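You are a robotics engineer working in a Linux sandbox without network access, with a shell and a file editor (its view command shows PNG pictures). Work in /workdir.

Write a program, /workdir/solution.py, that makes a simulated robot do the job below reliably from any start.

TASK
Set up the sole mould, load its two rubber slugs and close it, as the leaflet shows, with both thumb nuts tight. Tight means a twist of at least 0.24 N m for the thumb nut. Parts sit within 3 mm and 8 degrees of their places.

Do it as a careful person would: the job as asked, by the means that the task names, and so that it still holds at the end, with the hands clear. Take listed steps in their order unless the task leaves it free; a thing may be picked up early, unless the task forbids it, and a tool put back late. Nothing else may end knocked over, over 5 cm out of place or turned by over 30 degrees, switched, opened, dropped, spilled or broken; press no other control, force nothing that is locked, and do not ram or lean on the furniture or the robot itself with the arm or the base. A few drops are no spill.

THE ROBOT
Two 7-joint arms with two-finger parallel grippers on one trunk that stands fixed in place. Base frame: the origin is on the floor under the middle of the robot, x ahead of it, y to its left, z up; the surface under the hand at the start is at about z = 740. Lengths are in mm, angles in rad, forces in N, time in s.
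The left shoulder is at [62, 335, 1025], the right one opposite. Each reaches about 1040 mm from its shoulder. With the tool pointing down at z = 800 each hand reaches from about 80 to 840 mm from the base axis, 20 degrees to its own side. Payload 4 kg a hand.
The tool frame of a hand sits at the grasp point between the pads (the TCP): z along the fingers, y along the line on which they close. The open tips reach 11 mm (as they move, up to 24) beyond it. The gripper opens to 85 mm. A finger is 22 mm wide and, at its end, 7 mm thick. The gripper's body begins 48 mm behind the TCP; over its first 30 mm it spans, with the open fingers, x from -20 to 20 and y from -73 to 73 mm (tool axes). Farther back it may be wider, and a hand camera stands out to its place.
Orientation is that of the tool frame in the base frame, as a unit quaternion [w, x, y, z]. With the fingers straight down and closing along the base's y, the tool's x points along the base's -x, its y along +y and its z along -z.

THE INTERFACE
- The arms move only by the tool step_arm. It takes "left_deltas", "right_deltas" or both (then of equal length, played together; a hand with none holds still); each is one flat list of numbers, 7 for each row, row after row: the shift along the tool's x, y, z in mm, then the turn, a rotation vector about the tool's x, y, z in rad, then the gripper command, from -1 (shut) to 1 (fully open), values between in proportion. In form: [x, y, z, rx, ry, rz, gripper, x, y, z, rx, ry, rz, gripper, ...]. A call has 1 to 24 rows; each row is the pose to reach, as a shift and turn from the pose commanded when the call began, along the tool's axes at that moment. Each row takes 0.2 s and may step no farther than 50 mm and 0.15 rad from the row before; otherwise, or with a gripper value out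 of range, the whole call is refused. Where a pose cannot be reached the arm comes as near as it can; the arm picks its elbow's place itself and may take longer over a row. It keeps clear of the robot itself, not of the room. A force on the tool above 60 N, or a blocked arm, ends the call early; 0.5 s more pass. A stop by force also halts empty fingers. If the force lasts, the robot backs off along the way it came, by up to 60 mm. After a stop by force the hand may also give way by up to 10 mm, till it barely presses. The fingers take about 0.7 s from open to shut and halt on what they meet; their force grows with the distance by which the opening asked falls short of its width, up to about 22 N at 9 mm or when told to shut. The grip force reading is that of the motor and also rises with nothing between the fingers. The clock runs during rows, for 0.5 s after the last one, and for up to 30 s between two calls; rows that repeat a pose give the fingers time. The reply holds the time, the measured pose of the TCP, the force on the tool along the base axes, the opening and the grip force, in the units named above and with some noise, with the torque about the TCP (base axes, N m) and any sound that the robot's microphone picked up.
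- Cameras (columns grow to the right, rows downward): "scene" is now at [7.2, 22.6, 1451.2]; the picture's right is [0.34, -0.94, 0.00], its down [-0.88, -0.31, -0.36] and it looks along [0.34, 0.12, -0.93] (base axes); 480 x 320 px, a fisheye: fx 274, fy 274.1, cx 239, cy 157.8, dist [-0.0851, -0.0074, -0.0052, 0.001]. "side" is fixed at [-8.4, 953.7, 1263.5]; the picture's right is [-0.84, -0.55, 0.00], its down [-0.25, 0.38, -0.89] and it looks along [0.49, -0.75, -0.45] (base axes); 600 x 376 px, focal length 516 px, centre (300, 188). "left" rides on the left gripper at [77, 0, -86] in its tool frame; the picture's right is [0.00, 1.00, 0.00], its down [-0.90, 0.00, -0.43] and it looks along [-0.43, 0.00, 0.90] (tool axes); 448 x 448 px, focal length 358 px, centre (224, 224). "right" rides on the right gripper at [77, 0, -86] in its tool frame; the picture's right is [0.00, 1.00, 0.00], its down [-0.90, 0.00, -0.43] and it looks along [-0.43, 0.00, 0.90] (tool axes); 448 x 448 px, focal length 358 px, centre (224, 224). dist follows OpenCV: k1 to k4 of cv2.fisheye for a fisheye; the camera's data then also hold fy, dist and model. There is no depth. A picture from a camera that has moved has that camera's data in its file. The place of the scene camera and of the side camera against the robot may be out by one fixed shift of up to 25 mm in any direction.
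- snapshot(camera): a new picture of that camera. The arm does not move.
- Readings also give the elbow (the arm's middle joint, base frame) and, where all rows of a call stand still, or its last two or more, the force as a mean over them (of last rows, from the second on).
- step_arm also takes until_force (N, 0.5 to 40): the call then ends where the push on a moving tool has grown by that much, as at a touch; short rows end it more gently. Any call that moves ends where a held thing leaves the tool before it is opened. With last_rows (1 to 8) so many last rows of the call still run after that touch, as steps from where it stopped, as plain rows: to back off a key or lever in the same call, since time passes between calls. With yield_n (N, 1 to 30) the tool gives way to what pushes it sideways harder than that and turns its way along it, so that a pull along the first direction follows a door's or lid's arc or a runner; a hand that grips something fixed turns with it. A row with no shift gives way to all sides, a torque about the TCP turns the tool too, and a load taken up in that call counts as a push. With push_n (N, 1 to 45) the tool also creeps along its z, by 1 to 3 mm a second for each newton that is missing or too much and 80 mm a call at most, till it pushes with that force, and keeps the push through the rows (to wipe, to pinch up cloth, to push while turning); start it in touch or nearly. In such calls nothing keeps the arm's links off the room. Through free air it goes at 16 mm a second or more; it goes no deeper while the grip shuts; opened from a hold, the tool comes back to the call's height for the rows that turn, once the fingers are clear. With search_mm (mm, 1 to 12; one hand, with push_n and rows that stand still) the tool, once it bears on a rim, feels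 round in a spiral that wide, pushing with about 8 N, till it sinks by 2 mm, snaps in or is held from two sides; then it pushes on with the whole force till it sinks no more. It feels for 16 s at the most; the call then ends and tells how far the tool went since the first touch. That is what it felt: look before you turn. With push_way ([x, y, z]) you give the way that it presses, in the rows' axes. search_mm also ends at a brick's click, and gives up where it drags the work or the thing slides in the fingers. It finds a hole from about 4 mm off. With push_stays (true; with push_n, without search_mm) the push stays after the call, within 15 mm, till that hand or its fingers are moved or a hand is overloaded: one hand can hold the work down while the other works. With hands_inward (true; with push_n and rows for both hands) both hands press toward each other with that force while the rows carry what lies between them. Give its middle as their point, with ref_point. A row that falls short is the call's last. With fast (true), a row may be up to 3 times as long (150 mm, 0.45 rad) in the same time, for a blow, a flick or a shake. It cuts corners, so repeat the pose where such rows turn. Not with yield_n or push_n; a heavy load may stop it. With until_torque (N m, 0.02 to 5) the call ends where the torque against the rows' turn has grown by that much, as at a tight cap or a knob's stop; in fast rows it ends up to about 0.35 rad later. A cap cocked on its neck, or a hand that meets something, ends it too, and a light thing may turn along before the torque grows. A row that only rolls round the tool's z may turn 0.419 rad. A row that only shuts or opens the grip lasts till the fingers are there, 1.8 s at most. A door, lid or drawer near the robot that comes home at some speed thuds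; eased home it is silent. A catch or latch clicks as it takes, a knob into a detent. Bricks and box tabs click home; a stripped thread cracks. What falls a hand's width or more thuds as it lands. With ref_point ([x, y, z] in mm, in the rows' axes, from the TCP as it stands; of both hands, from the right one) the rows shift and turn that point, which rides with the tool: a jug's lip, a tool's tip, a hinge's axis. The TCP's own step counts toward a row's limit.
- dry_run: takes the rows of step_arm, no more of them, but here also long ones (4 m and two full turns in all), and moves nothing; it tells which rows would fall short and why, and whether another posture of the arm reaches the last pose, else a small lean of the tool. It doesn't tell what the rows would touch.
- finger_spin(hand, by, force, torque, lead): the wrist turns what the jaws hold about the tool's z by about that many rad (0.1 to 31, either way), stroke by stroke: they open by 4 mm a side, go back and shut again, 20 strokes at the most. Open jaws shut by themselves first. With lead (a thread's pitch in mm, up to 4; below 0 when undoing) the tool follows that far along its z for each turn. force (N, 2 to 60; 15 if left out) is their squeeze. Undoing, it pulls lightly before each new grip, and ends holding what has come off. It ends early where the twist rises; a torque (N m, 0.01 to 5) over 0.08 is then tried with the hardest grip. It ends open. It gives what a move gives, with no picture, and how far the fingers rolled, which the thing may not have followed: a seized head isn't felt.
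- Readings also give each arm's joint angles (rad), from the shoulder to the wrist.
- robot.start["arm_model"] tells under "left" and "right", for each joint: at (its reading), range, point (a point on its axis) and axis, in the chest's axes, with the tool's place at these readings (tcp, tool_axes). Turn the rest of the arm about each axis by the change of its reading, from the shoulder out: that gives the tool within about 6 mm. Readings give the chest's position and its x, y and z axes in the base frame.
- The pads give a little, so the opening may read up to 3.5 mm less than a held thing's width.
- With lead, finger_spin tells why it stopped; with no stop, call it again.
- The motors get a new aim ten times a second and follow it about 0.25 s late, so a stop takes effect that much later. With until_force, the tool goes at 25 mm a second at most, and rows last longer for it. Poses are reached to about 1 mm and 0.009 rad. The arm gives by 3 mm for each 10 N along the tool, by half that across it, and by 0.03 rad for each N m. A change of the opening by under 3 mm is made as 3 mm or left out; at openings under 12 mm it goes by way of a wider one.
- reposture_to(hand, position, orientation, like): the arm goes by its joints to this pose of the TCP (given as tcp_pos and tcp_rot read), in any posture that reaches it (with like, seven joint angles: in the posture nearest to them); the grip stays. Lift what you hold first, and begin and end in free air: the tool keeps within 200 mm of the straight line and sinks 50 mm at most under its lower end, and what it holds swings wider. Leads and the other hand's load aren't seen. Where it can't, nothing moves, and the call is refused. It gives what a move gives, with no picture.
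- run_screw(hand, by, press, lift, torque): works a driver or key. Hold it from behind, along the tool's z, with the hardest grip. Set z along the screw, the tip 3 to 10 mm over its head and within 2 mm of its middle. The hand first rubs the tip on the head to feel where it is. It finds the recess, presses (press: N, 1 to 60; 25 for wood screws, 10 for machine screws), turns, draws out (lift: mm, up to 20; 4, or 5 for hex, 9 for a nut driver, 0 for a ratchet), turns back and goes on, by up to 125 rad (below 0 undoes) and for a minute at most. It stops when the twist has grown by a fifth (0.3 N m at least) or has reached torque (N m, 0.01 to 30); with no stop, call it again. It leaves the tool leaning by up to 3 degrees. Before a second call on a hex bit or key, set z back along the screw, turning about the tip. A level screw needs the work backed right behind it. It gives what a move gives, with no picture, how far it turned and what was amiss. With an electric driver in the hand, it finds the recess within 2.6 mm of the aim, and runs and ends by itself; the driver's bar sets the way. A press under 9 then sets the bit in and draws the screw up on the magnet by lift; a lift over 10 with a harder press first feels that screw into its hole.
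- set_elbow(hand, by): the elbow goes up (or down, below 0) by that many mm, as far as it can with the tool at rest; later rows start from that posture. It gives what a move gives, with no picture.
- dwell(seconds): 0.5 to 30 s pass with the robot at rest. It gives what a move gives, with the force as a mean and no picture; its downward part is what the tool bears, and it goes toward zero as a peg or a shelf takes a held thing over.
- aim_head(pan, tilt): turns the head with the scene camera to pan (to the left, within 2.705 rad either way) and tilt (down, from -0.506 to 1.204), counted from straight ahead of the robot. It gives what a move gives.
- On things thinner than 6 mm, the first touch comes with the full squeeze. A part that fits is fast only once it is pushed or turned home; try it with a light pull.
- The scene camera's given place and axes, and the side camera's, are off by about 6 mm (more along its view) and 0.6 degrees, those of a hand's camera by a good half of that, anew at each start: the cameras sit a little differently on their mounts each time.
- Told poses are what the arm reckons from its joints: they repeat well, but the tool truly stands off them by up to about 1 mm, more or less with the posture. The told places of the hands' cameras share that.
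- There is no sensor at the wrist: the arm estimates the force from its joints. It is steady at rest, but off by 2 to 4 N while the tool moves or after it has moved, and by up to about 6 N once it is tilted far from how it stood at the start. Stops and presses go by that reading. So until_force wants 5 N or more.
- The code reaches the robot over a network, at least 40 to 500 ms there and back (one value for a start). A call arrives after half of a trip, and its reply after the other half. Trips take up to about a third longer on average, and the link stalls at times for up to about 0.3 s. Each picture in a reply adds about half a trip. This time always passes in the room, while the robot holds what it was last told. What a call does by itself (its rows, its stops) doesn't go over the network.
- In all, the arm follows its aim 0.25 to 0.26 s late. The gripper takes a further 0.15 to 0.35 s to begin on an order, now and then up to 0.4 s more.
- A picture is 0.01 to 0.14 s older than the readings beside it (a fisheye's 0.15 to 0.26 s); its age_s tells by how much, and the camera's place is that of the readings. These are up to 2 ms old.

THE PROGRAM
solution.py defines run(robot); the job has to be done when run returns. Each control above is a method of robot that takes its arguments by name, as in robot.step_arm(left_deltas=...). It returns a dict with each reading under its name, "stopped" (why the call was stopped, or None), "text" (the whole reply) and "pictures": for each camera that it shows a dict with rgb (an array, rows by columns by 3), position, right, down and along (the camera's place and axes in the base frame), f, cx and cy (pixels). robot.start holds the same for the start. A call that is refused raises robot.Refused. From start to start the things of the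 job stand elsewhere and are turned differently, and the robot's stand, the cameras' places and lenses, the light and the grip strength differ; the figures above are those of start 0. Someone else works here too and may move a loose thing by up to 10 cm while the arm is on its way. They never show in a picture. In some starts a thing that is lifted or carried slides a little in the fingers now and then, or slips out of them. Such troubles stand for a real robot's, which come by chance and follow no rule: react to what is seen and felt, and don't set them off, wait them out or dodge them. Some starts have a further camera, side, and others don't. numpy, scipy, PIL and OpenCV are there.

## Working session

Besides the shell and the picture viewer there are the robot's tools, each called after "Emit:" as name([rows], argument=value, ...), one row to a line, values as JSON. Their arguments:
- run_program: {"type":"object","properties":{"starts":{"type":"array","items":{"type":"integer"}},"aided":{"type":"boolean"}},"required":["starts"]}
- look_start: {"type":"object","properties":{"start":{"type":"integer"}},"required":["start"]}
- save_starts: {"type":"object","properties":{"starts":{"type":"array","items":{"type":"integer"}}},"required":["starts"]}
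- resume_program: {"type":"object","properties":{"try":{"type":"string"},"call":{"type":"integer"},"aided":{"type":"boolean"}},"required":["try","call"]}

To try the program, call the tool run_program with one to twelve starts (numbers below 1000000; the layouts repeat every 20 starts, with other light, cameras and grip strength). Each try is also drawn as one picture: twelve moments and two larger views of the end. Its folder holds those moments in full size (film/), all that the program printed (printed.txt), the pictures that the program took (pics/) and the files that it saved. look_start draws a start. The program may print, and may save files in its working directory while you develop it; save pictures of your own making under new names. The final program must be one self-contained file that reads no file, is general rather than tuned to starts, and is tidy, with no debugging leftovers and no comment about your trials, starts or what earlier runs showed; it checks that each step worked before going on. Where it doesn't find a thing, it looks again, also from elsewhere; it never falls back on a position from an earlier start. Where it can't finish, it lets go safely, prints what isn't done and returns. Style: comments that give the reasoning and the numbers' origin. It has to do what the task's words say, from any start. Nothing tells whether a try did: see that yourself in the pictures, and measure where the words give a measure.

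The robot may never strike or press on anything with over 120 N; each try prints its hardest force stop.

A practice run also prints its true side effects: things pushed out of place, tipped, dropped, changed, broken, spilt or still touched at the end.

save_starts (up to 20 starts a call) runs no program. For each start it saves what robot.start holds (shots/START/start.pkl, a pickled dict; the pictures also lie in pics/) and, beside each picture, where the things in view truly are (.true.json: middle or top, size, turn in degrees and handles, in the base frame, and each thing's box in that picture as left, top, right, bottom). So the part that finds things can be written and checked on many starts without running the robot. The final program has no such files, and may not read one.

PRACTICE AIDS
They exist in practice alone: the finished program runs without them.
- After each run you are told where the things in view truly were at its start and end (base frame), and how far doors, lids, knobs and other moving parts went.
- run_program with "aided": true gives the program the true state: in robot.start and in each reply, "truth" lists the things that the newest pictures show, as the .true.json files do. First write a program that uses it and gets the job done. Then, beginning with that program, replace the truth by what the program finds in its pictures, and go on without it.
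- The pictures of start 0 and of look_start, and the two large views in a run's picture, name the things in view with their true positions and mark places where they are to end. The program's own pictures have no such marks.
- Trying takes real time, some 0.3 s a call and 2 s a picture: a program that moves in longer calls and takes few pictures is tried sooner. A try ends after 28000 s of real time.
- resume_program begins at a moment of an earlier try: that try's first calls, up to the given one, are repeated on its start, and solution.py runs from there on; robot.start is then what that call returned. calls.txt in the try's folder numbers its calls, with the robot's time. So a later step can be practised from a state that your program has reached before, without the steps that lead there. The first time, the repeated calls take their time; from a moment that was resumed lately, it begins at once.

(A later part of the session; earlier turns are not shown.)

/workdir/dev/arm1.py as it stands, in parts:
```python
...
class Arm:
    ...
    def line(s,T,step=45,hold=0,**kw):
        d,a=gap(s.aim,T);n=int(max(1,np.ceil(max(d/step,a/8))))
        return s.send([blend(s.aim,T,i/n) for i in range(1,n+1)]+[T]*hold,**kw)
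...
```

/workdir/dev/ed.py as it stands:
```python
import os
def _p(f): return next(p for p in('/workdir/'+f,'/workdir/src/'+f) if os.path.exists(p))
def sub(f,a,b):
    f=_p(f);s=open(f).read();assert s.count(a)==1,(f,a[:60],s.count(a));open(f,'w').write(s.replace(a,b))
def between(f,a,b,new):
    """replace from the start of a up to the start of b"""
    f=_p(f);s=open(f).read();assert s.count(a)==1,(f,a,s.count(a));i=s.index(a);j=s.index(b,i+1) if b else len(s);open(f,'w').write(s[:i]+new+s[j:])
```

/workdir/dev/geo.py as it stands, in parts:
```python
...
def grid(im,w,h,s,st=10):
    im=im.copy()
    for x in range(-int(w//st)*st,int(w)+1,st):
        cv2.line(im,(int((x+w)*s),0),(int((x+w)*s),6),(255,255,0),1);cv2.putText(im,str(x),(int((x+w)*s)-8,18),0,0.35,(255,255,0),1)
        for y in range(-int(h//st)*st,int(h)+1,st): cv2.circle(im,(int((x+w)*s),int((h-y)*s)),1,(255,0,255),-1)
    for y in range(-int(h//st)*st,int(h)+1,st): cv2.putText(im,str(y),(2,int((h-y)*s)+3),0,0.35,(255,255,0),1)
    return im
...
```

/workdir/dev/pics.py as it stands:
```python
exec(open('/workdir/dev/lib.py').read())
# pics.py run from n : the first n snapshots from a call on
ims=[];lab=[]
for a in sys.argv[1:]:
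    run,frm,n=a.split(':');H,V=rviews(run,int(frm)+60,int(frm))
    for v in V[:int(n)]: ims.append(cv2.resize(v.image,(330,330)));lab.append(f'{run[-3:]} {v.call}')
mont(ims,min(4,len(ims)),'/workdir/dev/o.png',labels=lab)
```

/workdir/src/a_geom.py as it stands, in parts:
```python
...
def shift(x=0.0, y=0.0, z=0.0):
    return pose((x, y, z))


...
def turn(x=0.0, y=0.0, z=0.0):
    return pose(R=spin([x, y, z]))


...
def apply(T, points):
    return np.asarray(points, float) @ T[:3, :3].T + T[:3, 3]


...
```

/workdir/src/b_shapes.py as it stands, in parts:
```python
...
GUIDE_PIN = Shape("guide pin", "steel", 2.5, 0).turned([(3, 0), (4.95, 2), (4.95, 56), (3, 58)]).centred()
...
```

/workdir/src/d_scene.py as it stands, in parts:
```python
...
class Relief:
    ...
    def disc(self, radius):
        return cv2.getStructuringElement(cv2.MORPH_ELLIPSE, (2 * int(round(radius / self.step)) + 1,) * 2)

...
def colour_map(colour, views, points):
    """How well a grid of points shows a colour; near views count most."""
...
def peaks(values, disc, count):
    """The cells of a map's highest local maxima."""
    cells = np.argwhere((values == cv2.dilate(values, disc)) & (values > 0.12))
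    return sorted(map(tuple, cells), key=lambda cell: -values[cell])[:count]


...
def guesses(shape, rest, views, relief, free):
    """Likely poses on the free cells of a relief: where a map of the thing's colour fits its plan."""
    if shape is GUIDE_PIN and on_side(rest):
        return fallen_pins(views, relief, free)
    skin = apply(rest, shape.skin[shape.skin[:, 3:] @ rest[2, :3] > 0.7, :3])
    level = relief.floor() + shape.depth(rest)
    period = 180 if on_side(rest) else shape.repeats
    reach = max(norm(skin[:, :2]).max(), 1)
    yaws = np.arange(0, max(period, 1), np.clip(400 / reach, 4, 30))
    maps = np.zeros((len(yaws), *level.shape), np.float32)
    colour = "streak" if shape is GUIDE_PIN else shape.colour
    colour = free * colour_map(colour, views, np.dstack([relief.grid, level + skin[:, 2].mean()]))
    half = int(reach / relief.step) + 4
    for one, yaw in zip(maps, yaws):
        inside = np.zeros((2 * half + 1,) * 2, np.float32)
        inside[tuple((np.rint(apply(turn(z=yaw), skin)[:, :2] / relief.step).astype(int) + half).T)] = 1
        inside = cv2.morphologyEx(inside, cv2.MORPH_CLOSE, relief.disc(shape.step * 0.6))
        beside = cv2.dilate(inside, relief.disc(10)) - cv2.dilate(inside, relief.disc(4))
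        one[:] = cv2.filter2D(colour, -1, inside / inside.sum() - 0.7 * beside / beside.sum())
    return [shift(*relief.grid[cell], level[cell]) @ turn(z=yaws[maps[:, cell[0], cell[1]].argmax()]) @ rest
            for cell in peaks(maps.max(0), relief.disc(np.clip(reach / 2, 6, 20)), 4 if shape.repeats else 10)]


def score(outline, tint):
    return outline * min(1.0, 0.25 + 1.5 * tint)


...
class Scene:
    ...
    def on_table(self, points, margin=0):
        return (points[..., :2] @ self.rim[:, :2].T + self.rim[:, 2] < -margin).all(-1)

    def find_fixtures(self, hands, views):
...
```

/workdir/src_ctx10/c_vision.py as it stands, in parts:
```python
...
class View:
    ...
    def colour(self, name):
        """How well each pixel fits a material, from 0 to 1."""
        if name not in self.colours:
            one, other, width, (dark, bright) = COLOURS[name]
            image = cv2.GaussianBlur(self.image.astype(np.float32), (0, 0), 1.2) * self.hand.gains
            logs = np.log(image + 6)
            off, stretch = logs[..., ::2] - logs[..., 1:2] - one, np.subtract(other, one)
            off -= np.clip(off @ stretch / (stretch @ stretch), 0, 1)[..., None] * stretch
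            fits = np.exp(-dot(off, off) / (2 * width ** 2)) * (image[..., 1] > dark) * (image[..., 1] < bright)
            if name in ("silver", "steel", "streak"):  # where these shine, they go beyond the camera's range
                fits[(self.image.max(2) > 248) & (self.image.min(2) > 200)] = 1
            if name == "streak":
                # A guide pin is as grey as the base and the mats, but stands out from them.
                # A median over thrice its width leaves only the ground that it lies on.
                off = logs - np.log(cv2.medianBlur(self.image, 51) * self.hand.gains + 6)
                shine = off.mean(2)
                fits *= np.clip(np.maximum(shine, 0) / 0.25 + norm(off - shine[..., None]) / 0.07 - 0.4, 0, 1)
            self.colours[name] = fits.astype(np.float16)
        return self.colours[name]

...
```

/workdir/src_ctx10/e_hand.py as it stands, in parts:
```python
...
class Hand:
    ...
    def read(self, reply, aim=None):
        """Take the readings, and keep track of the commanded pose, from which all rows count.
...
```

Emit:
run_program(starts=[240,241,242,243,244,245,246,247,248,249,250,251], aided=true)

```text
start 240: the program ran to its end; ended at 1688 s after 702 calls; force stops 0; side effects: none; picture: runs/024_start240/film.png
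truly, at the start (base frame, mm): guide pin middle [575.0, 26.0, 778.0], turned -90.0 degrees; guide pin middle [575.0, -38.0, 778.0], turned -90.0 degrees; guide pin middle [575.0, -102.0, 778.0], turned -90.0 degrees; guide pin middle [575.0, -166.0, 778.0], turned -90.0 degrees; core pin middle [315.0, 152.0, 752.0], turned 12.0 degrees; core pin middle [442.0, -261.0, 752.0], turned 88.0 degrees; core pin middle [520.0, -102.0, 761.0], turned -90.0 degrees; core pin middle [503.0, -166.0, 761.0], turned 116.0 degrees; heel tread plate middle [447.0, 15.0, 754.0], turned -90.0 degrees; size insert middle [383.0, -36.0, 754.0], turned 167.0 degrees; toe tread plate middle [448.0, -153.0, 754.0], turned -90.0 degrees; rubber slug middle [325.0, 196.0, 747.0], turned -110.0 degrees; rubber slug middle [356.0, 138.0, 747.0], turned -167.0 degrees; red cavity half middle [328.0, 447.0, 762.0], turned -90.0 degrees; silver cavity half middle [412.0, 496.0, 762.0], turned -89.0 degrees; mould lid middle [525.0, 498.0, 778.0], turned -89.0 degrees
truly, at the end (base frame, mm): guide pin middle [530.0, 294.0, 777.0], turned -95.0 degrees; guide pin middle [450.0, 146.0, 777.0], turned -83.0 degrees; guide pin middle [531.0, 146.0, 777.0], turned -76.0 degrees; guide pin middle [449.0, 294.0, 777.0], turned -143.0 degrees; core pin middle [490.0, 199.0, 776.0], turned 8.0 degrees; core pin middle [491.0, 285.0, 776.0], turned 85.0 degrees; core pin middle [491.0, 241.0, 776.0], turned -86.0 degrees; core pin middle [496.0, 155.0, 776.0], turned 113.0 degrees; heel tread plate middle [490.0, 265.0, 769.0], turned -90.0 degrees; size insert middle [489.0, 220.0, 769.0], turned -90.0 degrees; toe tread plate middle [491.0, 175.0, 769.0], turned -89.0 degrees; rubber slug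 middle [489.0, 264.0, 781.0], turned -118.0 degrees; rubber slug middle [491.0, 176.0, 781.0], turned -160.0 degrees; red cavity half middle [463.0, 220.0, 777.0], turned -90.0 degrees; silver cavity half middle [517.0, 219.0, 777.0], turned -90.0 degrees; mould lid middle [497.0, 295.0, 840.0], turned -91.0 degrees
the silver half left the fingers; trying again
the red half left the fingers; trying again
the red half left the fingers; trying again
the lid left the fingers; trying again
Giving up: dev limit on looks.
Not done: parts.

start 241: the program did not end by itself; ended at 131 s after 71 calls; force stops 0; side effects: none; picture: runs/024_start241/film.png
truly, at the start (base frame, mm): guide pin middle [575.0, 76.0, 778.0], turned -90.0 degrees; guide pin middle [575.0, 12.0, 778.0], turned -90.0 degrees; guide pin middle [575.0, -52.0, 778.0], turned -90.0 degrees; guide pin middle [575.0, -116.0, 778.0], turned -90.0 degrees; core pin middle [302.0, 72.0, 761.0], turned -88.0 degrees; core pin middle [759.0, 0.0, 752.0], turned 171.0 degrees; core pin middle [520.0, -52.0, 761.0], turned -90.0 degrees; core pin middle [520.0, -116.0, 761.0], turned -90.0 degrees; heel tread plate middle [364.0, 62.0, 754.0], turned 12.0 degrees; size insert middle [460.0, 35.0, 754.0], turned 30.0 degrees; toe tread plate middle [448.0, -103.0, 754.0], turned -90.0 degrees; rubber slug middle [602.0, 210.0, 747.0], turned -8.0 degrees; rubber slug middle [372.0, 197.0, 747.0], turned -1.0 degrees; red cavity half middle [367.0, 604.0, 762.0], turned 97.0 degrees; silver cavity half middle [445.0, 557.0, 762.0], turned -91.0 degrees; mould lid middle [558.0, 555.0, 778.0], turned -91.0 degrees
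truly, at the end (base frame, mm): guide pin middle [575.0, 76.0, 778.0], turned -90.0 degrees; guide pin middle [575.0, 12.0, 778.0], turned -90.0 degrees; guide pin middle [575.0, -52.0, 778.0], turned -90.0 degrees; guide pin middle [575.0, -116.0, 778.0], turned -90.0 degrees; core pin middle [302.0, 72.0, 761.0], turned -88.0 degrees; core pin middle [759.0, 0.0, 752.0], turned 171.0 degrees; core pin middle [520.0, -52.0, 761.0], turned -90.0 degrees; core pin middle [520.0, -116.0, 761.0], turned -90.0 degrees; heel tread plate middle [364.0, 62.0, 754.0], turned 12.0 degrees; size insert middle [460.0, 35.0, 754.0], turned 30.0 degrees; toe tread plate middle [448.0, -103.0, 754.0], turned -90.0 degrees; rubber slug middle [602.0, 210.0, 747.0], turned -8.0 degrees; rubber slug middle [372.0, 197.0, 747.0], turned -1.0 degrees; red cavity half middle [367.0, 604.0, 762.0], turned 97.0 degrees; silver cavity half middle [445.0, 557.0, 762.0], turned -91.0 degrees; mould lid middle [558.0, 555.0, 778.0], turned -91.0 degrees

start 242: the program ran to its end; ended at 1579 s after 539 calls; force stops 0; side effects: none; picture: runs/024_start242/film.png
truly, at the start (base frame, mm): guide pin middle [525.0, 26.0, 778.0], turned -90.0 degrees; guide pin middle [525.0, -38.0, 778.0], turned -90.0 degrees; guide pin middle [525.0, -102.0, 778.0], turned -90.0 degrees; guide pin middle [525.0, -166.0, 778.0], turned -90.0 degrees; core pin middle [534.0, 150.0, 752.0], turned -76.0 degrees; core pin middle [227.0, 29.0, 752.0], turned 92.0 degrees; core pin middle [470.0, -102.0, 761.0], turned -90.0 degrees; core pin middle [470.0, -166.0, 761.0], turned -90.0 degrees; heel tread plate middle [397.0, 15.0, 754.0], turned -90.0 degrees; size insert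 middle [398.0, -67.0, 754.0], turned -90.0 degrees; toe tread plate middle [398.0, -153.0, 754.0], turned -90.0 degrees; rubber slug middle [261.0, 223.0, 747.0], turned -23.0 degrees; rubber slug middle [311.0, 180.0, 747.0], turned -85.0 degrees; red cavity half middle [274.0, 406.0, 762.0], turned -100.0 degrees; silver cavity half middle [362.0, 512.0, 762.0], turned -92.0 degrees; mould lid middle [494.0, 586.0, 777.0], turned -87.0 degrees
truly, at the end (base frame, mm): guide pin middle [400.0, 146.0, 777.0], turned -109.0 degrees; guide pin middle [480.0, 146.0, 777.0], turned -87.0 degrees; guide pin middle [480.0, 294.0, 777.0], turned -94.0 degrees; guide pin middle [399.0, 293.0, 777.0], turned -92.0 degrees; core pin middle [439.0, 199.0, 776.0], turned -77.0 degrees; core pin middle [441.0, 286.0, 776.0], turned 87.0 degrees; core pin middle [445.0, 155.0, 776.0], turned -95.0 degrees; core pin middle [440.0, 243.0, 776.0], turned -95.0 degrees; heel tread plate middle [440.0, 265.0, 769.0], turned -90.0 degrees; size insert middle [440.0, 220.0, 769.0], turned -90.0 degrees; toe tread plate middle [440.0, 175.0, 769.0], turned -90.0 degrees; rubber slug middle [440.0, 177.0, 781.0], turned -29.0 degrees; rubber slug middle [440.0, 264.0, 781.0], turned -140.0 degrees; red cavity half middle [274.0, 406.0, 762.0], turned -100.0 degrees; silver cavity half middle [408.0, 375.0, 792.0], turned -93.0 degrees; mould lid middle [494.0, 586.0, 777.0], turned -87.0 degrees
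the slug is not where it was; trying again
the silver half left the fingers; trying again
Giving up: dev limit on looks.
Not done: parts.

start 243: the program ran to its end; ended at 1474 s after 550 calls; force stops 0; side effects: none; picture: runs/024_start243/film.png
truly, at the start (base frame, mm): guide pin middle [575.0, -124.0, 778.0], turned -90.0 degrees; guide pin middle [575.0, -188.0, 778.0], turned -90.0 degrees; guide pin middle [575.0, -252.0, 778.0], turned -90.0 degrees; guide pin middle [575.0, -316.0, 778.0], turned -90.0 degrees; core pin middle [588.0, 36.0, 752.0], turned -86.0 degrees; core pin middle [520.0, -379.0, 752.0], turned -150.0 degrees; core pin middle [499.0, -291.0, 761.0], turned -47.0 degrees; core pin middle [520.0, -316.0, 761.0], turned -90.0 degrees; heel tread plate middle [448.0, -135.0, 754.0], turned -90.0 degrees; size insert middle [448.0, -217.0, 754.0], turned -90.0 degrees; toe tread plate middle [448.0, -303.0, 754.0], turned -90.0 degrees; rubber slug middle [588.0, -23.0, 747.0], turned -168.0 degrees; rubber slug middle [328.0, -271.0, 756.0], turned -23.0 degrees; red cavity half middle [324.0, 357.0, 762.0], turned -91.0 degrees; silver cavity half middle [409.0, 355.0, 762.0], turned -91.0 degrees; mould lid middle [556.0, 430.0, 777.0], turned -116.0 degrees
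truly, at the end (base frame, mm): guide pin middle [530.0, -4.0, 777.0], turned -77.0 degrees; guide pin middle [450.0, 144.0, 777.0], turned -100.0 degrees; guide pin middle [530.0, 145.0, 777.0], turned -84.0 degrees; guide pin middle [450.0, -4.0, 777.0], turned -75.0 degrees; core pin middle [495.0, 5.0, 776.0], turned -79.0 degrees; core pin middle [490.0, 93.0, 776.0], turned -44.0 degrees; heel tread plate middle [489.0, 116.0, 769.0], turned -90.0 degrees; size insert middle [490.0, 71.0, 769.0], turned -90.0 degrees; toe tread plate middle [491.0, 25.0, 769.0], turned -90.0 degrees; rubber slug middle [490.0, 115.0, 781.0], turned -136.0 degrees; rubber slug middle [490.0, 27.0, 781.0], turned -16.0 degrees; red cavity half middle [324.0, 357.0, 762.0], turned -91.0 degrees; silver cavity half middle [457.0, 182.0, 779.0], turned -99.0 degrees; mould lid middle [556.0, 430.0, 777.0], turned -116.0 degrees; clamp collar middle [349.0, -181.0, 754.0], turned -108.0 degrees; clamp collar middle [560.0, -87.0, 754.0], turned 178.0 degrees
the silver half left the fingers; trying again
Giving up: dev limit on looks.
Not done: parts.

start 244: the program ran to its end; ended at 1549 s after 672 calls; force stops 0; side effects: none; picture: runs/024_start244/film.png
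truly, at the start (base frame, mm): guide pin middle [575.0, -74.0, 778.0], turned -90.0 degrees; guide pin middle [575.0, -138.0, 778.0], turned -90.0 degrees; guide pin middle [575.0, -202.0, 778.0], turned -90.0 degrees; guide pin middle [575.0, -266.0, 778.0], turned -90.0 degrees; core pin middle [761.0, -279.0, 752.0], turned -151.0 degrees; core pin middle [376.0, -287.0, 761.0], turned -96.0 degrees; core pin middle [540.0, -202.0, 761.0], turned -94.0 degrees; core pin middle [520.0, -266.0, 761.0], turned -90.0 degrees; heel tread plate middle [345.0, 168.0, 745.0], turned -76.0 degrees; size insert middle [435.0, -108.0, 754.0], turned 47.0 degrees; toe tread plate middle [448.0, -253.0, 754.0], turned -90.0 degrees; rubber slug middle [291.0, 52.0, 747.0], turned 130.0 degrees; rubber slug middle [360.0, -217.0, 756.0], turned -150.0 degrees; red cavity half middle [352.0, 484.0, 762.0], turned -91.0 degrees; silver cavity half middle [430.0, 396.0, 762.0], turned -89.0 degrees; mould lid middle [542.0, 399.0, 778.0], turned -89.0 degrees
truly, at the end (base frame, mm): guide pin middle [450.0, 46.0, 777.0], turned -101.0 degrees; guide pin middle [450.0, 194.0, 777.0], turned -78.0 degrees; guide pin middle [530.0, 194.0, 777.0], turned -101.0 degrees; guide pin middle [530.0, 46.0, 777.0], turned -101.0 degrees; core pin middle [490.0, 186.0, 776.0], turned -139.0 degrees; core pin middle [490.0, 142.0, 776.0], turned -99.0 degrees; core pin middle [495.0, 56.0, 776.0], turned -95.0 degrees; core pin middle [490.0, 99.0, 776.0], turned -93.0 degrees; heel tread plate middle [490.0, 165.0, 769.0], turned -90.0 degrees; size insert middle [490.0, 120.0, 769.0], turned -90.0 degrees; toe tread plate middle [491.0, 75.0, 769.0], turned -90.0 degrees; rubber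 slug middle [490.0, 77.0, 781.0], turned 134.0 degrees; rubber slug middle [490.0, 162.0, 781.0], turned -149.0 degrees; red cavity half middle [408.0, -152.0, 762.0], turned 90.0 degrees; silver cavity half middle [517.0, 120.0, 777.0], turned -90.0 degrees; mould lid middle [542.0, 399.0, 778.0], turned -89.0 degrees
the size insert is not where it was; trying again
the silver half left the fingers; trying again
the silver half left the fingers; trying again
the red half left the fingers; trying again
the red half left the fingers; trying again
the red half does not go into its place; trying again
the red half does not go into its place; trying again
Giving up: dev limit.
Not done: parts.

start 245: the program ran to its end; ended at 1614 s after 592 calls; force stops 0; side effects: none; picture: runs/024_start245/film.png
truly, at the start (base frame, mm): guide pin middle [525.0, -124.0, 778.0], turned -90.0 degrees; guide pin middle [525.0, -188.0, 778.0], turned -90.0 degrees; guide pin middle [525.0, -252.0, 778.0], turned -90.0 degrees; guide pin middle [525.0, -316.0, 778.0], turned -90.0 degrees; core pin middle [540.0, -26.0, 752.0], turned -114.0 degrees; core pin middle [275.0, -182.0, 761.0], turned 170.0 degrees; core pin middle [490.0, -303.0, 761.0], turned 34.0 degrees; core pin middle [451.0, -321.0, 761.0], turned 167.0 degrees; heel tread plate middle [297.0, 158.0, 745.0], turned 47.0 degrees; size insert middle [398.0, -217.0, 754.0], turned -90.0 degrees; toe tread plate middle [371.0, -296.0, 754.0], turned -33.0 degrees; rubber slug middle [257.0, -265.0, 756.0], turned 53.0 degrees; rubber slug middle [534.0, 70.0, 747.0], turned -1.0 degrees; red cavity half middle [273.0, 317.0, 762.0], turned 80.0 degrees; silver cavity half middle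 [375.0, 360.0, 762.0], turned -90.0 degrees; mould lid middle [488.0, 360.0, 778.0], turned -90.0 degrees
truly, at the end (base frame, mm): guide pin middle [400.0, 144.0, 777.0], turned -84.0 degrees; guide pin middle [400.0, -4.0, 777.0], turned -95.0 degrees; guide pin middle [480.0, 145.0, 777.0], turned -79.0 degrees; guide pin middle [480.0, -3.0, 777.0], turned -99.0 degrees; core pin middle [442.0, 93.0, 776.0], turned -118.0 degrees; core pin middle [445.0, 6.0, 776.0], turned 173.0 degrees; core pin middle [440.0, 137.0, 777.0], turned 33.0 degrees; core pin middle [440.0, 49.0, 776.0], turned 162.0 degrees; heel tread plate middle [440.0, 115.0, 769.0], turned -88.0 degrees; size insert middle [440.0, 70.0, 769.0], turned -90.0 degrees; toe tread plate middle [440.0, 25.0, 769.0], turned -90.0 degrees; rubber slug middle [440.0, 26.0, 781.0], turned 52.0 degrees; rubber slug middle [445.0, 119.0, 781.0], turned -120.0 degrees; red cavity half middle [328.0, 100.0, 753.0], turned -79.0 degrees; silver cavity half middle [467.0, 70.0, 777.0], turned -90.0 degrees; mould lid middle [488.0, 361.0, 778.0], turned -89.0 degrees
the silver half left the fingers; trying again
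the silver half left the fingers; trying again
a slug has left its place
the slug is not where it was; trying again
the red half left the fingers; trying again
a slug has left its place
no grip is free on the slug; trying again
no grip is free on the slug; trying again
no grip is free on the slug; trying again
no grip is free on the slug; trying again
no grip is free on the slug; trying again
no grip is free on the slug; trying again
no grip is free on the slug; trying again
Not done: parts.

start 246: the program ran to its end; ended at 1234 s after 456 calls; force stops 0; side effects: none; picture: runs/024_start246/film.png
truly, at the start (base frame, mm): guide pin middle [575.0, 76.0, 778.0], turned -90.0 degrees; guide pin middle [575.0, 12.0, 778.0], turned -90.0 degrees; guide pin middle [575.0, -52.0, 778.0], turned -90.0 degrees; guide pin middle [575.0, -116.0, 778.0], turned -90.0 degrees; core pin middle [362.0, -18.0, 761.0], turned -16.0 degrees; core pin middle [697.0, -207.0, 752.0], turned -120.0 degrees; core pin middle [520.0, -52.0, 761.0], turned -90.0 degrees; core pin middle [520.0, -116.0, 761.0], turned -90.0 degrees; heel tread plate middle [725.0, -95.0, 745.0], turned -95.0 degrees; size insert middle [468.0, -20.0, 754.0], turned -66.0 degrees; toe tread plate middle [448.0, -103.0, 754.0], turned -90.0 degrees; rubber slug middle [351.0, 297.0, 747.0], turned -46.0 degrees; rubber slug middle [478.0, -208.0, 747.0], turned -43.0 degrees; red cavity half middle [356.0, 539.0, 762.0], turned -87.0 degrees; silver cavity half middle [439.0, 559.0, 762.0], turned -86.0 degrees; mould lid middle [589.0, 611.0, 776.0], turned 90.0 degrees
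truly, at the end (base frame, mm): guide pin middle [530.0, 196.0, 777.0], turned -79.0 degrees; guide pin middle [530.0, 344.0, 777.0], turned -102.0 degrees; guide pin middle [449.0, 197.0, 777.0], turned -84.0 degrees; guide pin middle [450.0, 345.0, 777.0], turned -88.0 degrees; core pin middle [491.0, 249.0, 776.0], turned -19.0 degrees; core pin middle [490.0, 293.0, 776.0], turned -92.0 degrees; heel tread plate middle [490.0, 316.0, 769.0], turned -90.0 degrees; size insert middle [490.0, 270.0, 769.0], turned -90.0 degrees; toe tread plate middle [491.0, 225.0, 769.0], turned -90.0 degrees; rubber slug middle [490.0, 227.0, 781.0], turned -57.0 degrees; rubber slug middle [491.0, 314.0, 781.0], turned -44.0 degrees; red cavity half middle [463.0, 271.0, 777.0], turned -90.0 degrees; silver cavity half middle [517.0, 269.0, 777.0], turned -90.0 degrees; mould lid middle [490.0, 271.0, 812.0], turned 90.0 degrees; clamp collar middle [603.0, 155.0, 745.0], turned -154.0 degrees; clamp collar middle [293.0, 245.0, 745.0], turned 167.0 degrees
the silver half left the fingers; trying again
the red half left the fingers; trying again
The mould is loaded and closed, and both thumb nuts are tight.

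start 247: the program ran to its end; ended at 1292 s after 542 calls; force stops 0; side effects: none; picture: runs/024_start247/film.png
truly, at the start (base frame, mm): guide pin middle [625.0, -24.0, 778.0], turned -90.0 degrees; guide pin middle [625.0, -88.0, 778.0], turned -90.0 degrees; guide pin middle [625.0, -152.0, 778.0], turned -90.0 degrees; guide pin middle [625.0, -216.0, 778.0], turned -90.0 degrees; core pin middle [651.0, 167.0, 752.0], turned -38.0 degrees; core pin middle [438.0, 123.0, 752.0], turned 150.0 degrees; core pin middle [570.0, -152.0, 761.0], turned -90.0 degrees; core pin middle [570.0, -216.0, 761.0], turned -90.0 degrees; heel tread plate middle [415.0, -81.0, 754.0], turned 111.0 degrees; size insert middle [521.0, -128.0, 754.0], turned -117.0 degrees; toe tread plate middle [498.0, -203.0, 754.0], turned -90.0 degrees; rubber slug middle [424.0, -244.0, 756.0], turned -127.0 degrees; rubber slug middle [764.0, -210.0, 747.0], turned -37.0 degrees; red cavity half middle [345.0, 533.0, 761.0], turned -87.0 degrees; silver cavity half middle [468.0, 489.0, 762.0], turned 84.0 degrees; mould lid middle [648.0, 503.0, 775.0], turned -2.0 degrees
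truly, at the end (base frame, mm): guide pin middle [499.0, 244.0, 777.0], turned -103.0 degrees; guide pin middle [499.0, 96.0, 777.0], turned -87.0 degrees; guide pin middle [580.0, 96.0, 777.0], turned -86.0 degrees; guide pin middle [580.0, 244.0, 777.0], turned -90.0 degrees; core pin middle [540.0, 192.0, 776.0], turned -43.0 degrees; core pin middle [546.0, 106.0, 776.0], turned 149.0 degrees; heel tread plate middle [539.0, 215.0, 769.0], turned -89.0 degrees; size insert middle [539.0, 170.0, 769.0], turned -90.0 degrees; toe tread plate middle [540.0, 125.0, 769.0], turned -90.0 degrees; rubber slug middle [541.0, 126.0, 781.0], turned -122.0 degrees; rubber slug middle [540.0, 214.0, 781.0], turned -5.0 degrees; red cavity half middle [513.0, 171.0, 777.0], turned -90.0 degrees; silver cavity half middle [567.0, 169.0, 777.0], turned -90.0 degrees; mould lid middle [539.0, 169.0, 812.0], turned -90.0 degrees; clamp collar middle [370.0, 94.0, 745.0], turned 58.0 degrees; clamp collar middle [615.0, -309.0, 745.0], turned 103.0 degrees
the size insert is not where it was; trying again
the red half left the fingers; trying again
the red half left the fingers; trying again
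the lid left the fingers; trying again
the lid left the fingers; trying again
The mould is loaded and closed, and both thumb nuts are tight.

start 248: the program ran to its end; ended at 1479 s after 543 calls; force stops 0; side effects: none; picture: runs/024_start248/film.png
truly, at the start (base frame, mm): guide pin middle [525.0, -74.0, 778.0], turned -90.0 degrees; guide pin middle [525.0, -138.0, 778.0], turned -90.0 degrees; guide pin middle [525.0, -202.0, 778.0], turned -90.0 degrees; guide pin middle [525.0, -266.0, 778.0], turned -90.0 degrees; core pin middle [297.0, 172.0, 752.0], turned 33.0 degrees; core pin middle [579.0, -296.0, 752.0], turned 29.0 degrees; core pin middle [470.0, -202.0, 761.0], turned -90.0 degrees; core pin middle [470.0, -266.0, 761.0], turned -90.0 degrees; heel tread plate middle [299.0, 65.0, 745.0], turned -152.0 degrees; size insert middle [372.0, -198.0, 754.0], turned -107.0 degrees; toe tread plate middle [411.0, -288.0, 754.0], turned -72.0 degrees; rubber slug middle [317.0, 220.0, 747.0], turned 65.0 degrees; rubber slug middle [239.0, -8.0, 747.0], turned -60.0 degrees; red cavity half middle [278.0, 400.0, 762.0], turned -92.0 degrees; silver cavity half middle [363.0, 397.0, 762.0], turned -92.0 degrees; mould lid middle [476.0, 394.0, 778.0], turned -92.0 degrees
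truly, at the end (base frame, mm): guide pin middle [480.0, 46.0, 777.0], turned -89.0 degrees; guide pin middle [400.0, 46.0, 777.0], turned -89.0 degrees; guide pin middle [399.0, 193.0, 777.0], turned -84.0 degrees; guide pin middle [480.0, 194.0, 777.0], turned -87.0 degrees; core pin middle [440.0, 143.0, 776.0], turned 36.0 degrees; core pin middle [445.0, 55.0, 776.0], turned 34.0 degrees; core pin middle [440.0, 99.0, 776.0], turned -88.0 degrees; core pin middle [440.0, 187.0, 776.0], turned -96.0 degrees; heel tread plate middle [440.0, 166.0, 769.0], turned -90.0 degrees; size insert middle [440.0, 120.0, 769.0], turned -90.0 degrees; toe tread plate middle [440.0, 75.0, 769.0], turned -91.0 degrees; rubber slug middle [440.0, 78.0, 781.0], turned 54.0 degrees; rubber slug middle [441.0, 164.0, 781.0], turned -72.0 degrees; red cavity half middle [278.0, 400.0, 762.0], turned -92.0 degrees; silver cavity half middle [410.0, 270.0, 801.0], turned -93.0 degrees; mould lid middle [476.0, 394.0, 778.0], turned -92.0 degrees
the heel plate is not where it was; trying again
the silver half left the fingers; trying again
Giving up: dev limit on looks.
Not done: parts.

start 249: the program ran to its end; ended at 1380 s after 613 calls; force stops 0; side effects: none; picture: runs/024_start249/film.png
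truly, at the start (base frame, mm): guide pin middle [575.0, 26.0, 778.0], turned -90.0 degrees; guide pin middle [575.0, -38.0, 778.0], turned -90.0 degrees; guide pin middle [575.0, -102.0, 778.0], turned -90.0 degrees; guide pin middle [575.0, -166.0, 778.0], turned -90.0 degrees; core pin middle [599.0, 188.0, 752.0], turned -9.0 degrees; core pin middle [569.0, 78.0, 745.0], turned 0.0 degrees; core pin middle [520.0, -102.0, 761.0], turned -90.0 degrees; core pin middle [520.0, -166.0, 761.0], turned -90.0 degrees; heel tread plate middle [312.0, 64.0, 754.0], turned -114.0 degrees; size insert middle [461.0, -89.0, 754.0], turned -76.0 degrees; toe tread plate middle [448.0, -153.0, 754.0], turned -90.0 degrees; rubber slug middle [625.0, 128.0, 747.0], turned 83.0 degrees; rubber slug middle [354.0, 157.0, 747.0], turned 171.0 degrees; red cavity half middle [324.0, 413.0, 762.0], turned 81.0 degrees; silver cavity half middle [425.0, 510.0, 762.0], turned -90.0 degrees; mould lid middle [536.0, 591.0, 777.0], turned -80.0 degrees
truly, at the end (base frame, mm): guide pin middle [530.0, 146.0, 777.0], turned -91.0 degrees; guide pin middle [530.0, 294.0, 777.0], turned -101.0 degrees; guide pin middle [450.0, 294.0, 777.0], turned -101.0 degrees; guide pin middle [450.0, 146.0, 777.0], turned -57.0 degrees; core pin middle [491.0, 242.0, 776.0], turned -12.0 degrees; heel tread plate middle [490.0, 265.0, 769.0], turned -89.0 degrees; size insert middle [489.0, 220.0, 769.0], turned -90.0 degrees; toe tread plate middle [490.0, 175.0, 769.0], turned -90.0 degrees; rubber slug middle [490.0, 264.0, 781.0], turned 87.0 degrees; rubber slug middle [490.0, 178.0, 781.0], turned 169.0 degrees; red cavity half middle [463.0, 220.0, 777.0], turned -90.0 degrees; silver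 cavity half middle [517.0, 221.0, 777.0], turned -90.0 degrees; mould lid middle [490.0, 220.0, 812.0], turned -90.0 degrees; clamp collar middle [380.0, -211.0, 751.0], turned -4.0 degrees; clamp collar middle [389.0, 104.0, 745.0], turned -151.0 degrees; thumb nut middle [368.0, -13.0, 757.0], turned -26.0 degrees
the slug does not sit right; trying again
the silver half left the fingers; trying again
the silver half left the fingers; trying again
the red half left the fingers; trying again
the red half left the fingers; trying again
The mould is loaded and closed, and both thumb nuts are tight.

start 250: the program ran to its end; ended at 1172 s after 512 calls; force stops 0; side effects: none; picture: runs/024_start250/film.png
truly, at the start (base frame, mm): guide pin middle [575.0, 26.0, 778.0], turned -90.0 degrees; guide pin middle [575.0, -38.0, 778.0], turned -90.0 degrees; guide pin middle [575.0, -102.0, 778.0], turned -90.0 degrees; guide pin middle [575.0, -166.0, 778.0], turned -90.0 degrees; core pin middle [608.0, 251.0, 752.0], turned 142.0 degrees; core pin middle [349.0, 90.0, 752.0], turned -106.0 degrees; core pin middle [520.0, -102.0, 761.0], turned -90.0 degrees; core pin middle [520.0, -166.0, 761.0], turned -90.0 degrees; heel tread plate middle [453.0, 44.0, 754.0], turned 138.0 degrees; size insert middle [476.0, -54.0, 754.0], turned -90.0 degrees; toe tread plate middle [448.0, -153.0, 754.0], turned -90.0 degrees; rubber slug middle [330.0, 179.0, 747.0], turned -95.0 degrees; rubber slug middle [371.0, 49.0, 756.0], turned 107.0 degrees; red cavity half middle [342.0, 421.0, 762.0], turned -77.0 degrees; silver cavity half middle [435.0, 502.0, 762.0], turned 88.0 degrees; mould lid middle [538.0, 510.0, 778.0], turned -90.0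 degrees
truly, at the end (base frame, mm): guide pin middle [450.0, 146.0, 777.0], turned -82.0 degrees; guide pin middle [530.0, 146.0, 777.0], turned -82.0 degrees; guide pin middle [530.0, 294.0, 777.0], turned -101.0 degrees; guide pin middle [450.0, 294.0, 777.0], turned -117.0 degrees; core pin middle [491.0, 242.0, 776.0], turned 148.0 degrees; core pin middle [490.0, 199.0, 776.0], turned -108.0 degrees; core pin middle [491.0, 286.0, 776.0], turned -89.0 degrees; core pin middle [495.0, 155.0, 776.0], turned -95.0 degrees; heel tread plate middle [490.0, 265.0, 769.0], turned -90.0 degrees; size insert middle [490.0, 220.0, 769.0], turned -90.0 degrees; toe tread plate middle [491.0, 175.0, 769.0], turned -90.0 degrees; rubber slug middle [490.0, 176.0, 781.0], turned -88.0 degrees; rubber slug middle [490.0, 264.0, 781.0], turned 104.0 degrees; red cavity half middle [463.0, 220.0, 777.0], turned -90.0 degrees; silver cavity half middle [517.0, 220.0, 777.0], turned -90.0 degrees; mould lid middle [490.0, 220.0, 812.0], turned -90.0 degrees
the red half left the fingers; trying again
the red half left the fingers; trying again
The mould is loaded and closed, and both thumb nuts are tight.

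start 251: the program ran to its end; ended at 1514 s after 655 calls; force stops 0; side effects: none; picture: runs/024_start251/film.png
truly, at the start (base frame, mm): guide pin middle [625.0, -24.0, 778.0], turned -90.0 degrees; guide pin middle [625.0, -88.0, 778.0], turned -90.0 degrees; guide pin middle [625.0, -152.0, 778.0], turned -90.0 degrees; guide pin middle [625.0, -216.0, 778.0], turned -90.0 degrees; core pin middle [356.0, 101.0, 752.0], turned -12.0 degrees; core pin middle [630.0, 138.0, 752.0], turned 46.0 degrees; core pin middle [563.0, -244.0, 761.0], turned 170.0 degrees; core pin middle [570.0, -216.0, 761.0], turned -90.0 degrees; heel tread plate middle [731.0, -190.0, 745.0], turned -96.0 degrees; size insert middle [437.0, -77.0, 754.0], turned -127.0 degrees; toe tread plate middle [479.0, -202.0, 754.0], turned -172.0 degrees; rubber slug middle [420.0, 204.0, 747.0], turned 99.0 degrees; rubber slug middle [343.0, 145.0, 747.0], turned 3.0 degrees; red cavity half middle [363.0, 312.0, 762.0], turned -89.0 degrees; silver cavity half middle [464.0, 454.0, 762.0], turned -89.0 degrees; mould lid middle [629.0, 530.0, 775.0], turned 122.0 degrees
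truly, at the end (base frame, mm): guide pin middle [500.0, 244.0, 777.0], turned -101.0 degrees; guide pin middle [580.0, 96.0, 777.0], turned -78.0 degrees; guide pin middle [580.0, 244.0, 777.0], turned -109.0 degrees; guide pin middle [500.0, 96.0, 777.0], turned -72.0 degrees; core pin middle [545.0, 105.0, 776.0], turned -16.0 degrees; core pin middle [541.0, 192.0, 776.0], turned 53.0 degrees; core pin middle [540.0, 149.0, 776.0], turned 164.0 degrees; core pin middle [540.0, 236.0, 776.0], turned -102.0 degrees; heel tread plate middle [539.0, 215.0, 769.0], turned -89.0 degrees; size insert middle [539.0, 170.0, 769.0], turned -89.0 degrees; toe tread plate middle [540.0, 125.0, 769.0], turned -90.0 degrees; rubber slug middle [540.0, 213.0, 781.0], turned 79.0 degrees; rubber slug middle [540.0, 128.0, 781.0], turned 21.0 degrees; red cavity half middle [513.0, 171.0, 777.0], turned -90.0 degrees; silver cavity half middle [566.0, 169.0, 777.0], turned -90.0 degrees; mould lid middle [541.0, 170.0, 812.0], turned 90.0 degrees
the silver half left the fingers; trying again
the silver half left the fingers; trying again
the red half left the fingers; trying again
the red half left the fingers; trying again
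the lid left the fingers; trying again
the lid left the fingers; trying again
The mould is loaded and closed, and both thumb nuts are tight.
```

```bash
cd /workdir; ls -la runs/024_start241 | head -12; tail -5 runs/024_start241/log.txt | cut -c1-160; cat runs/024_start241/printed.txt | tail -5; tail -3 runs/024_start241/calls.txt; for s in 240 242 243 244 245 246 247 248 249 250 251; do grep -E " survey | END " runs/024_start$s/log.txt | cut -c1-50 | tr '\n' ' '; echo; done; free -m; nproc; cat /sys/fs/cgroup/memory.max /sys/fs/cgroup/memory.events 2>/dev/null
```

```text
total 12836
drwxr-xr-x   4 agent agent    4096 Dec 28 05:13 .
drwxr-xr-x 137 agent agent    4096 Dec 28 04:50 ..
-rw-r--r--   1 agent agent    1360 Jan  1  1970 calls.txt
drwxr-xr-x   2 agent agent    4096 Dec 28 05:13 film
-rw-r--r--   1 agent agent 1401223 Jan  1  1970 film.png
-rw-r--r--   1 agent agent     607 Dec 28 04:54 log.txt
-rw-r--r--   1 agent agent 3762419 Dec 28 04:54 notes.pkl
drwxr-xr-x   2 agent agent    4096 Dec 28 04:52 pics
-rw-r--r--   1 agent agent       0 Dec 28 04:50 printed.txt
-rw-r--r--   1 agent agent 7826967 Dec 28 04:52 replies.pkl
-rw-r--r--   1 agent agent  120378 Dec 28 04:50 solution.py
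71 131s cand thumb nut s0.78 [344.0 -203.7 748.0] t0
71 131s cand slug s0.87 [371.2 197.1 747.0] t0
71 131s cand slug s0.86 [601.2 210.3 747.0] t0
71 131s cand collar s0.81 [519.7 -204.3 745.0] t0
71 131s cand collar s0.80 [275.6 -71.9 745.0] t0
69 130.1 s step_arm
70 131.2 s set_elbow
71 131.3 s snapshot
74 137s survey [490.4 219.7 764.0] 1 1 1 1 1 1 2 2 702 1688s END real=2795.9 cpu=234.5 
63 147s survey [439.9 220.2 764.0] 1 1 1 1 1 1 2 2 539 1578s END real=2557.1 cpu=212.8 
73 146s survey [490.3 70.3 764.0] 1 1 1 1 1 1 2 2  550 1474s END real=2457.2 cpu=211.0 
80 151s survey [490.8 119.6 764.0] 1 1 1 1 1 1 2 2 672 1549s END real=2799.8 cpu=209.3 
63 145s survey [440.1 70.3 764.0] 1 1 1 1 1 1 2 2  592 1614s END real=2672.3 cpu=224.7 
67 164s survey [489.6 270.6 764.0] 1 1 1 1 1 1 2 2 456 1234s END real=2380.4 cpu=203.7 
73 146s survey [538.8 170.4 764.0] 1 1 1 1 1 1 2 2 542 1292s END real=2458.6 cpu=196.7 
67 159s survey [439.8 120.4 764.0] 1 1 1 1 1 1 2 2 543 1479s END real=2567.6 cpu=223.8 
75 134s survey [489.3 219.7 764.0] 1 1 1 1 1 1 2 2 613 1380s END real=2579.4 cpu=220.3 
66 127s survey [490.2 220.1 764.0] 1 1 1 1 1 1 2 2 512 1172s END real=2394.2 cpu=222.8 
69 133s survey [540.1 170.1 764.0] 1 1 1 1 1 1 2 2 655 1514s END real=2704.9 cpu=236.0 
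               total        used        free      shared  buff/cache   available
Mem:            3984         366        3122          13         737        3618
Swap:              0           0           0
2
```

```bash
cd /workdir; python3 - <<'E'
exec(open('/workdir/dev/ed.py').read())
sub('c_vision.py','''            self.colours[name] = fits.astype(np.float16)
''','''            # A survey holds two dozen views, so each keeps only its last two maps.
            self.colours = dict([*self.colours.items(), (name, fits.astype(np.float16))][-2:])
''')
sub('d_scene.py','''        return (points[..., :2] @ self.rim[:, :2].T + self.rim[:, 2] < -margin).all(-1)
''','''        return np.all([points[..., :2] @ line[:2] + line[2] < -margin for line in self.rim], axis=0)
''')
between('d_scene.py','''    yaws = np.arange(0, max(period, 1), np.clip(400 / reach, 4, 30))''','''def score(outline''','''    colour = "streak" if shape is GUIDE_PIN else shape.colour
    colour = free * colour_map(colour, views, np.dstack([relief.grid, level + skin[:, 2].mean()]))
    best, yaws = np.zeros((2, *level.shape), np.float32)
    half = int(reach / relief.step) + 4
    for yaw in np.arange(0, max(period, 1), np.clip(400 / reach, 4, 30)):
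        inside = np.zeros((2 * half + 1,) * 2, np.float32)
        inside[tuple((np.rint(apply(turn(z=yaw), skin)[:, :2] / relief.step).astype(int) + half).T)] = 1
        inside = cv2.morphologyEx(inside, cv2.MORPH_CLOSE, relief.disc(shape.step * 0.6))
        beside = cv2.dilate(inside, relief.disc(10)) - cv2.dilate(inside, relief.disc(4))
        values = cv2.filter2D(colour, -1, inside / inside.sum() - 0.7 * beside / beside.sum())
        yaws[values > best], best = yaw, np.maximum(best, values)
    return [shift(*relief.grid[cell], level[cell]) @ turn(z=yaws[cell]) @ rest
            for cell in peaks(best, relief.disc(np.clip(reach / 2, 6, 20)), 4 if shape.repeats else 10)]


''')
E
sh dev/mk.sh; python3 dev/mem.py 024_start246 2>&1 | tail -8; for s in 240 242 243 248 244 245; do echo == $s; sh dev/lg.sh 024_start$s 0 9999 "INJECT|TROUBLE|measure (silver|red|lid)|plan.*(half|lid)" | tail -n +3 | tail -$([ $s = 244 ] && echo 22 || echo 7); done
```

```text
256 ['survey', 'find_fixtures', 'find_base', 'guesses', 'colour_map']
275 ['survey', 'look', 'view', '__init__', 'find_edges']
295 ['survey', 'discover', 'guesses', 'colour_map', 'colour']
314 ['survey', 'discover', 'settle', 'headroom']
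333 ['survey', 'discover', 'settle', 'headroom', 'under']
grep: /tmp/tmpu_d0yu1d/log.txt: No such file or directory
diverges at 101/101 step_arm
max 333
== 240
496 measure red half s0.83 [407.8 -63.4 761.4] t1 tru[0.83 -0.41 -0.56]t0 joint=0.88 moved=[0.6 -0.29 -0.45]
496 plan left red half c1.8 p0 o16 seat[463.0 220.0]
516 plan left lid c2.1 p0 o16 seat[490.0 220.0]
518 measure lid s0.83 [524.8 497.8 776.8] t0 tru[-0.15 -0.17 -1.2]t0 joint=0.83 moved=[0.15 -0.09 -1.2]
518 plan left lid c1.7 p0 o16 seat[490.0 220.0]
523 INJECT what=lid at=[501.4 312.9 873.1] k=10 of=16
526 TROUBLE text=the lid left the fingers
== 242
353 measure silver half s0.91 [361.8 512.0 762.0] t0 tru[-0.24 0.03 -0]t0 joint=0.96 moved=[-0.22 0.37 -0]
353 plan left silver half c2.1 p0 o16 seat[467.0 220.0]
358 INJECT what=silver half at=[410.7 414.1 874.0] k=6 of=15
361 TROUBLE text=the silver half left the fingers
== 243
369 plan left silver half c2.5 p0 o10 seat[517.0 70.0]
374 INJECT what=silver half at=[471.2 227.5 874.9] k=7 of=15
377 TROUBLE text=the silver half left the fingers
412 measure silver half s0.22 [452.1 171.2 777.0] t0 joint=0.28 moved=[-2.3 22.0 -40.0]
== 248
360 measure silver half s0.90 [363.2 397.5 762.0] t0 tru[0.17 0.53 0]t0 joint=0.91 moved=[0.1 0.32 0.01]
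360 plan left silver half c2.6 p0 o16 seat[467.0 120.0]
365 INJECT what=silver half at=[411.5 305.1 875.8] k=6 of=15
368 TROUBLE text=the silver half left the fingers
== 244
434 measure silver half s0.79 [417.7 270.9 766.5] t23 tru[0.73 -0.1 -0.47]t24 joint=0.79 moved=[-0.54 0.34 -0.84]
434 plan left silver half c4.2 p14 o16 seat[518.0 120.0]
457 plan left red half c3.4 p14 o16 seat[464.0 120.0]
460 measure red half s0.84 [352.9 484.4 761.9] t0 tru[0.9 0.43 -0.14]t0 joint=0.92 moved=[-2.3 0.15 2.7]
460 plan left red half c2.8 p14 o16 seat[464.0 120.0]
465 INJECT what=red half at=[419.2 225.9 863.1] k=10 of=16
468 TROUBLE text=the red half left the fingers
481 measure red half s0.73 [340.5 142.0 753.0] t0 tru[0.53 0.04 -0.02]t180 joint=0.78 moved=[0.5 0.19 1.0]
483 plan left red half c3.3 p0 o16 seat[464.0 120.0]
485 measure red half s0.65 [340.9 141.5 753.0] t0 tru[0.94 -0.46 -0.03]t180 joint=0.72 moved=[0.41 -0.5 -0.02]
485 plan left red half c3.0 p0 o16 seat[464.0 120.0]
490 INJECT what=red half at=[403.7 132.9 840.4] k=14 of=28
493 TROUBLE text=the red half left the fingers
521 measure red half s0.70 [408.3 115.6 778.4] t16 tru[0.31 -0.38 -0.57]t164 joint=0.71 moved=[-0.21 -0.06 -0.56]
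533 plan right red half c2.9 p0 o16 seat[464.0 120.0]
536 measure red half s0.67 [408.2 116.3 778.4] t16 tru[0.16 0.26 -0.63]t164 joint=0.69 moved=[-0.15 0.64 -0.06]
536 plan right red half c2.2 p0 o16 seat[464.0 120.0]
585 TROUBLE text=the red half does not go into its place
604 plan right red half c2.4 p0 o16 seat[464.0 120.0]
606 measure red half s0.63 [426.5 -151.9 762.0] t0 tru[0.52 0.11 -0.03]t180 joint=0.69 moved=[0.39 -0.16 0.9]
606 plan right red half c1.9 p0 o16 seat[464.0 120.0]
654 TROUBLE text=the red half does not go into its place
== 245
535 TROUBLE text=no grip is free on the slug
543 TROUBLE text=no grip is free on the slug
552 TROUBLE text=no grip is free on the slug
560 TROUBLE text=no grip is free on the slug
568 TROUBLE text=no grip is free on the slug
577 TROUBLE text=no grip is free on the slug
586 TROUBLE text=no grip is free on the slug
```

```bash
cd /workdir; python3 dev/pics.py 024_start240:526:2 024_start242:361:2 024_start243:377:2 024_start248:368:2 024_start245:520:4; grep -c INJECT runs/024*/log.txt | tr '\n' ' ' | sed 's/runs.024_start//g; s/.log.txt//g'; grep -h "back=1" runs/024*/log.txt | wc -l
```

```text
240:4 241:0 242:1 243:1 244:4 245:3 246:2 247:4 248:1 249:4 250:2 251:6 0
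```

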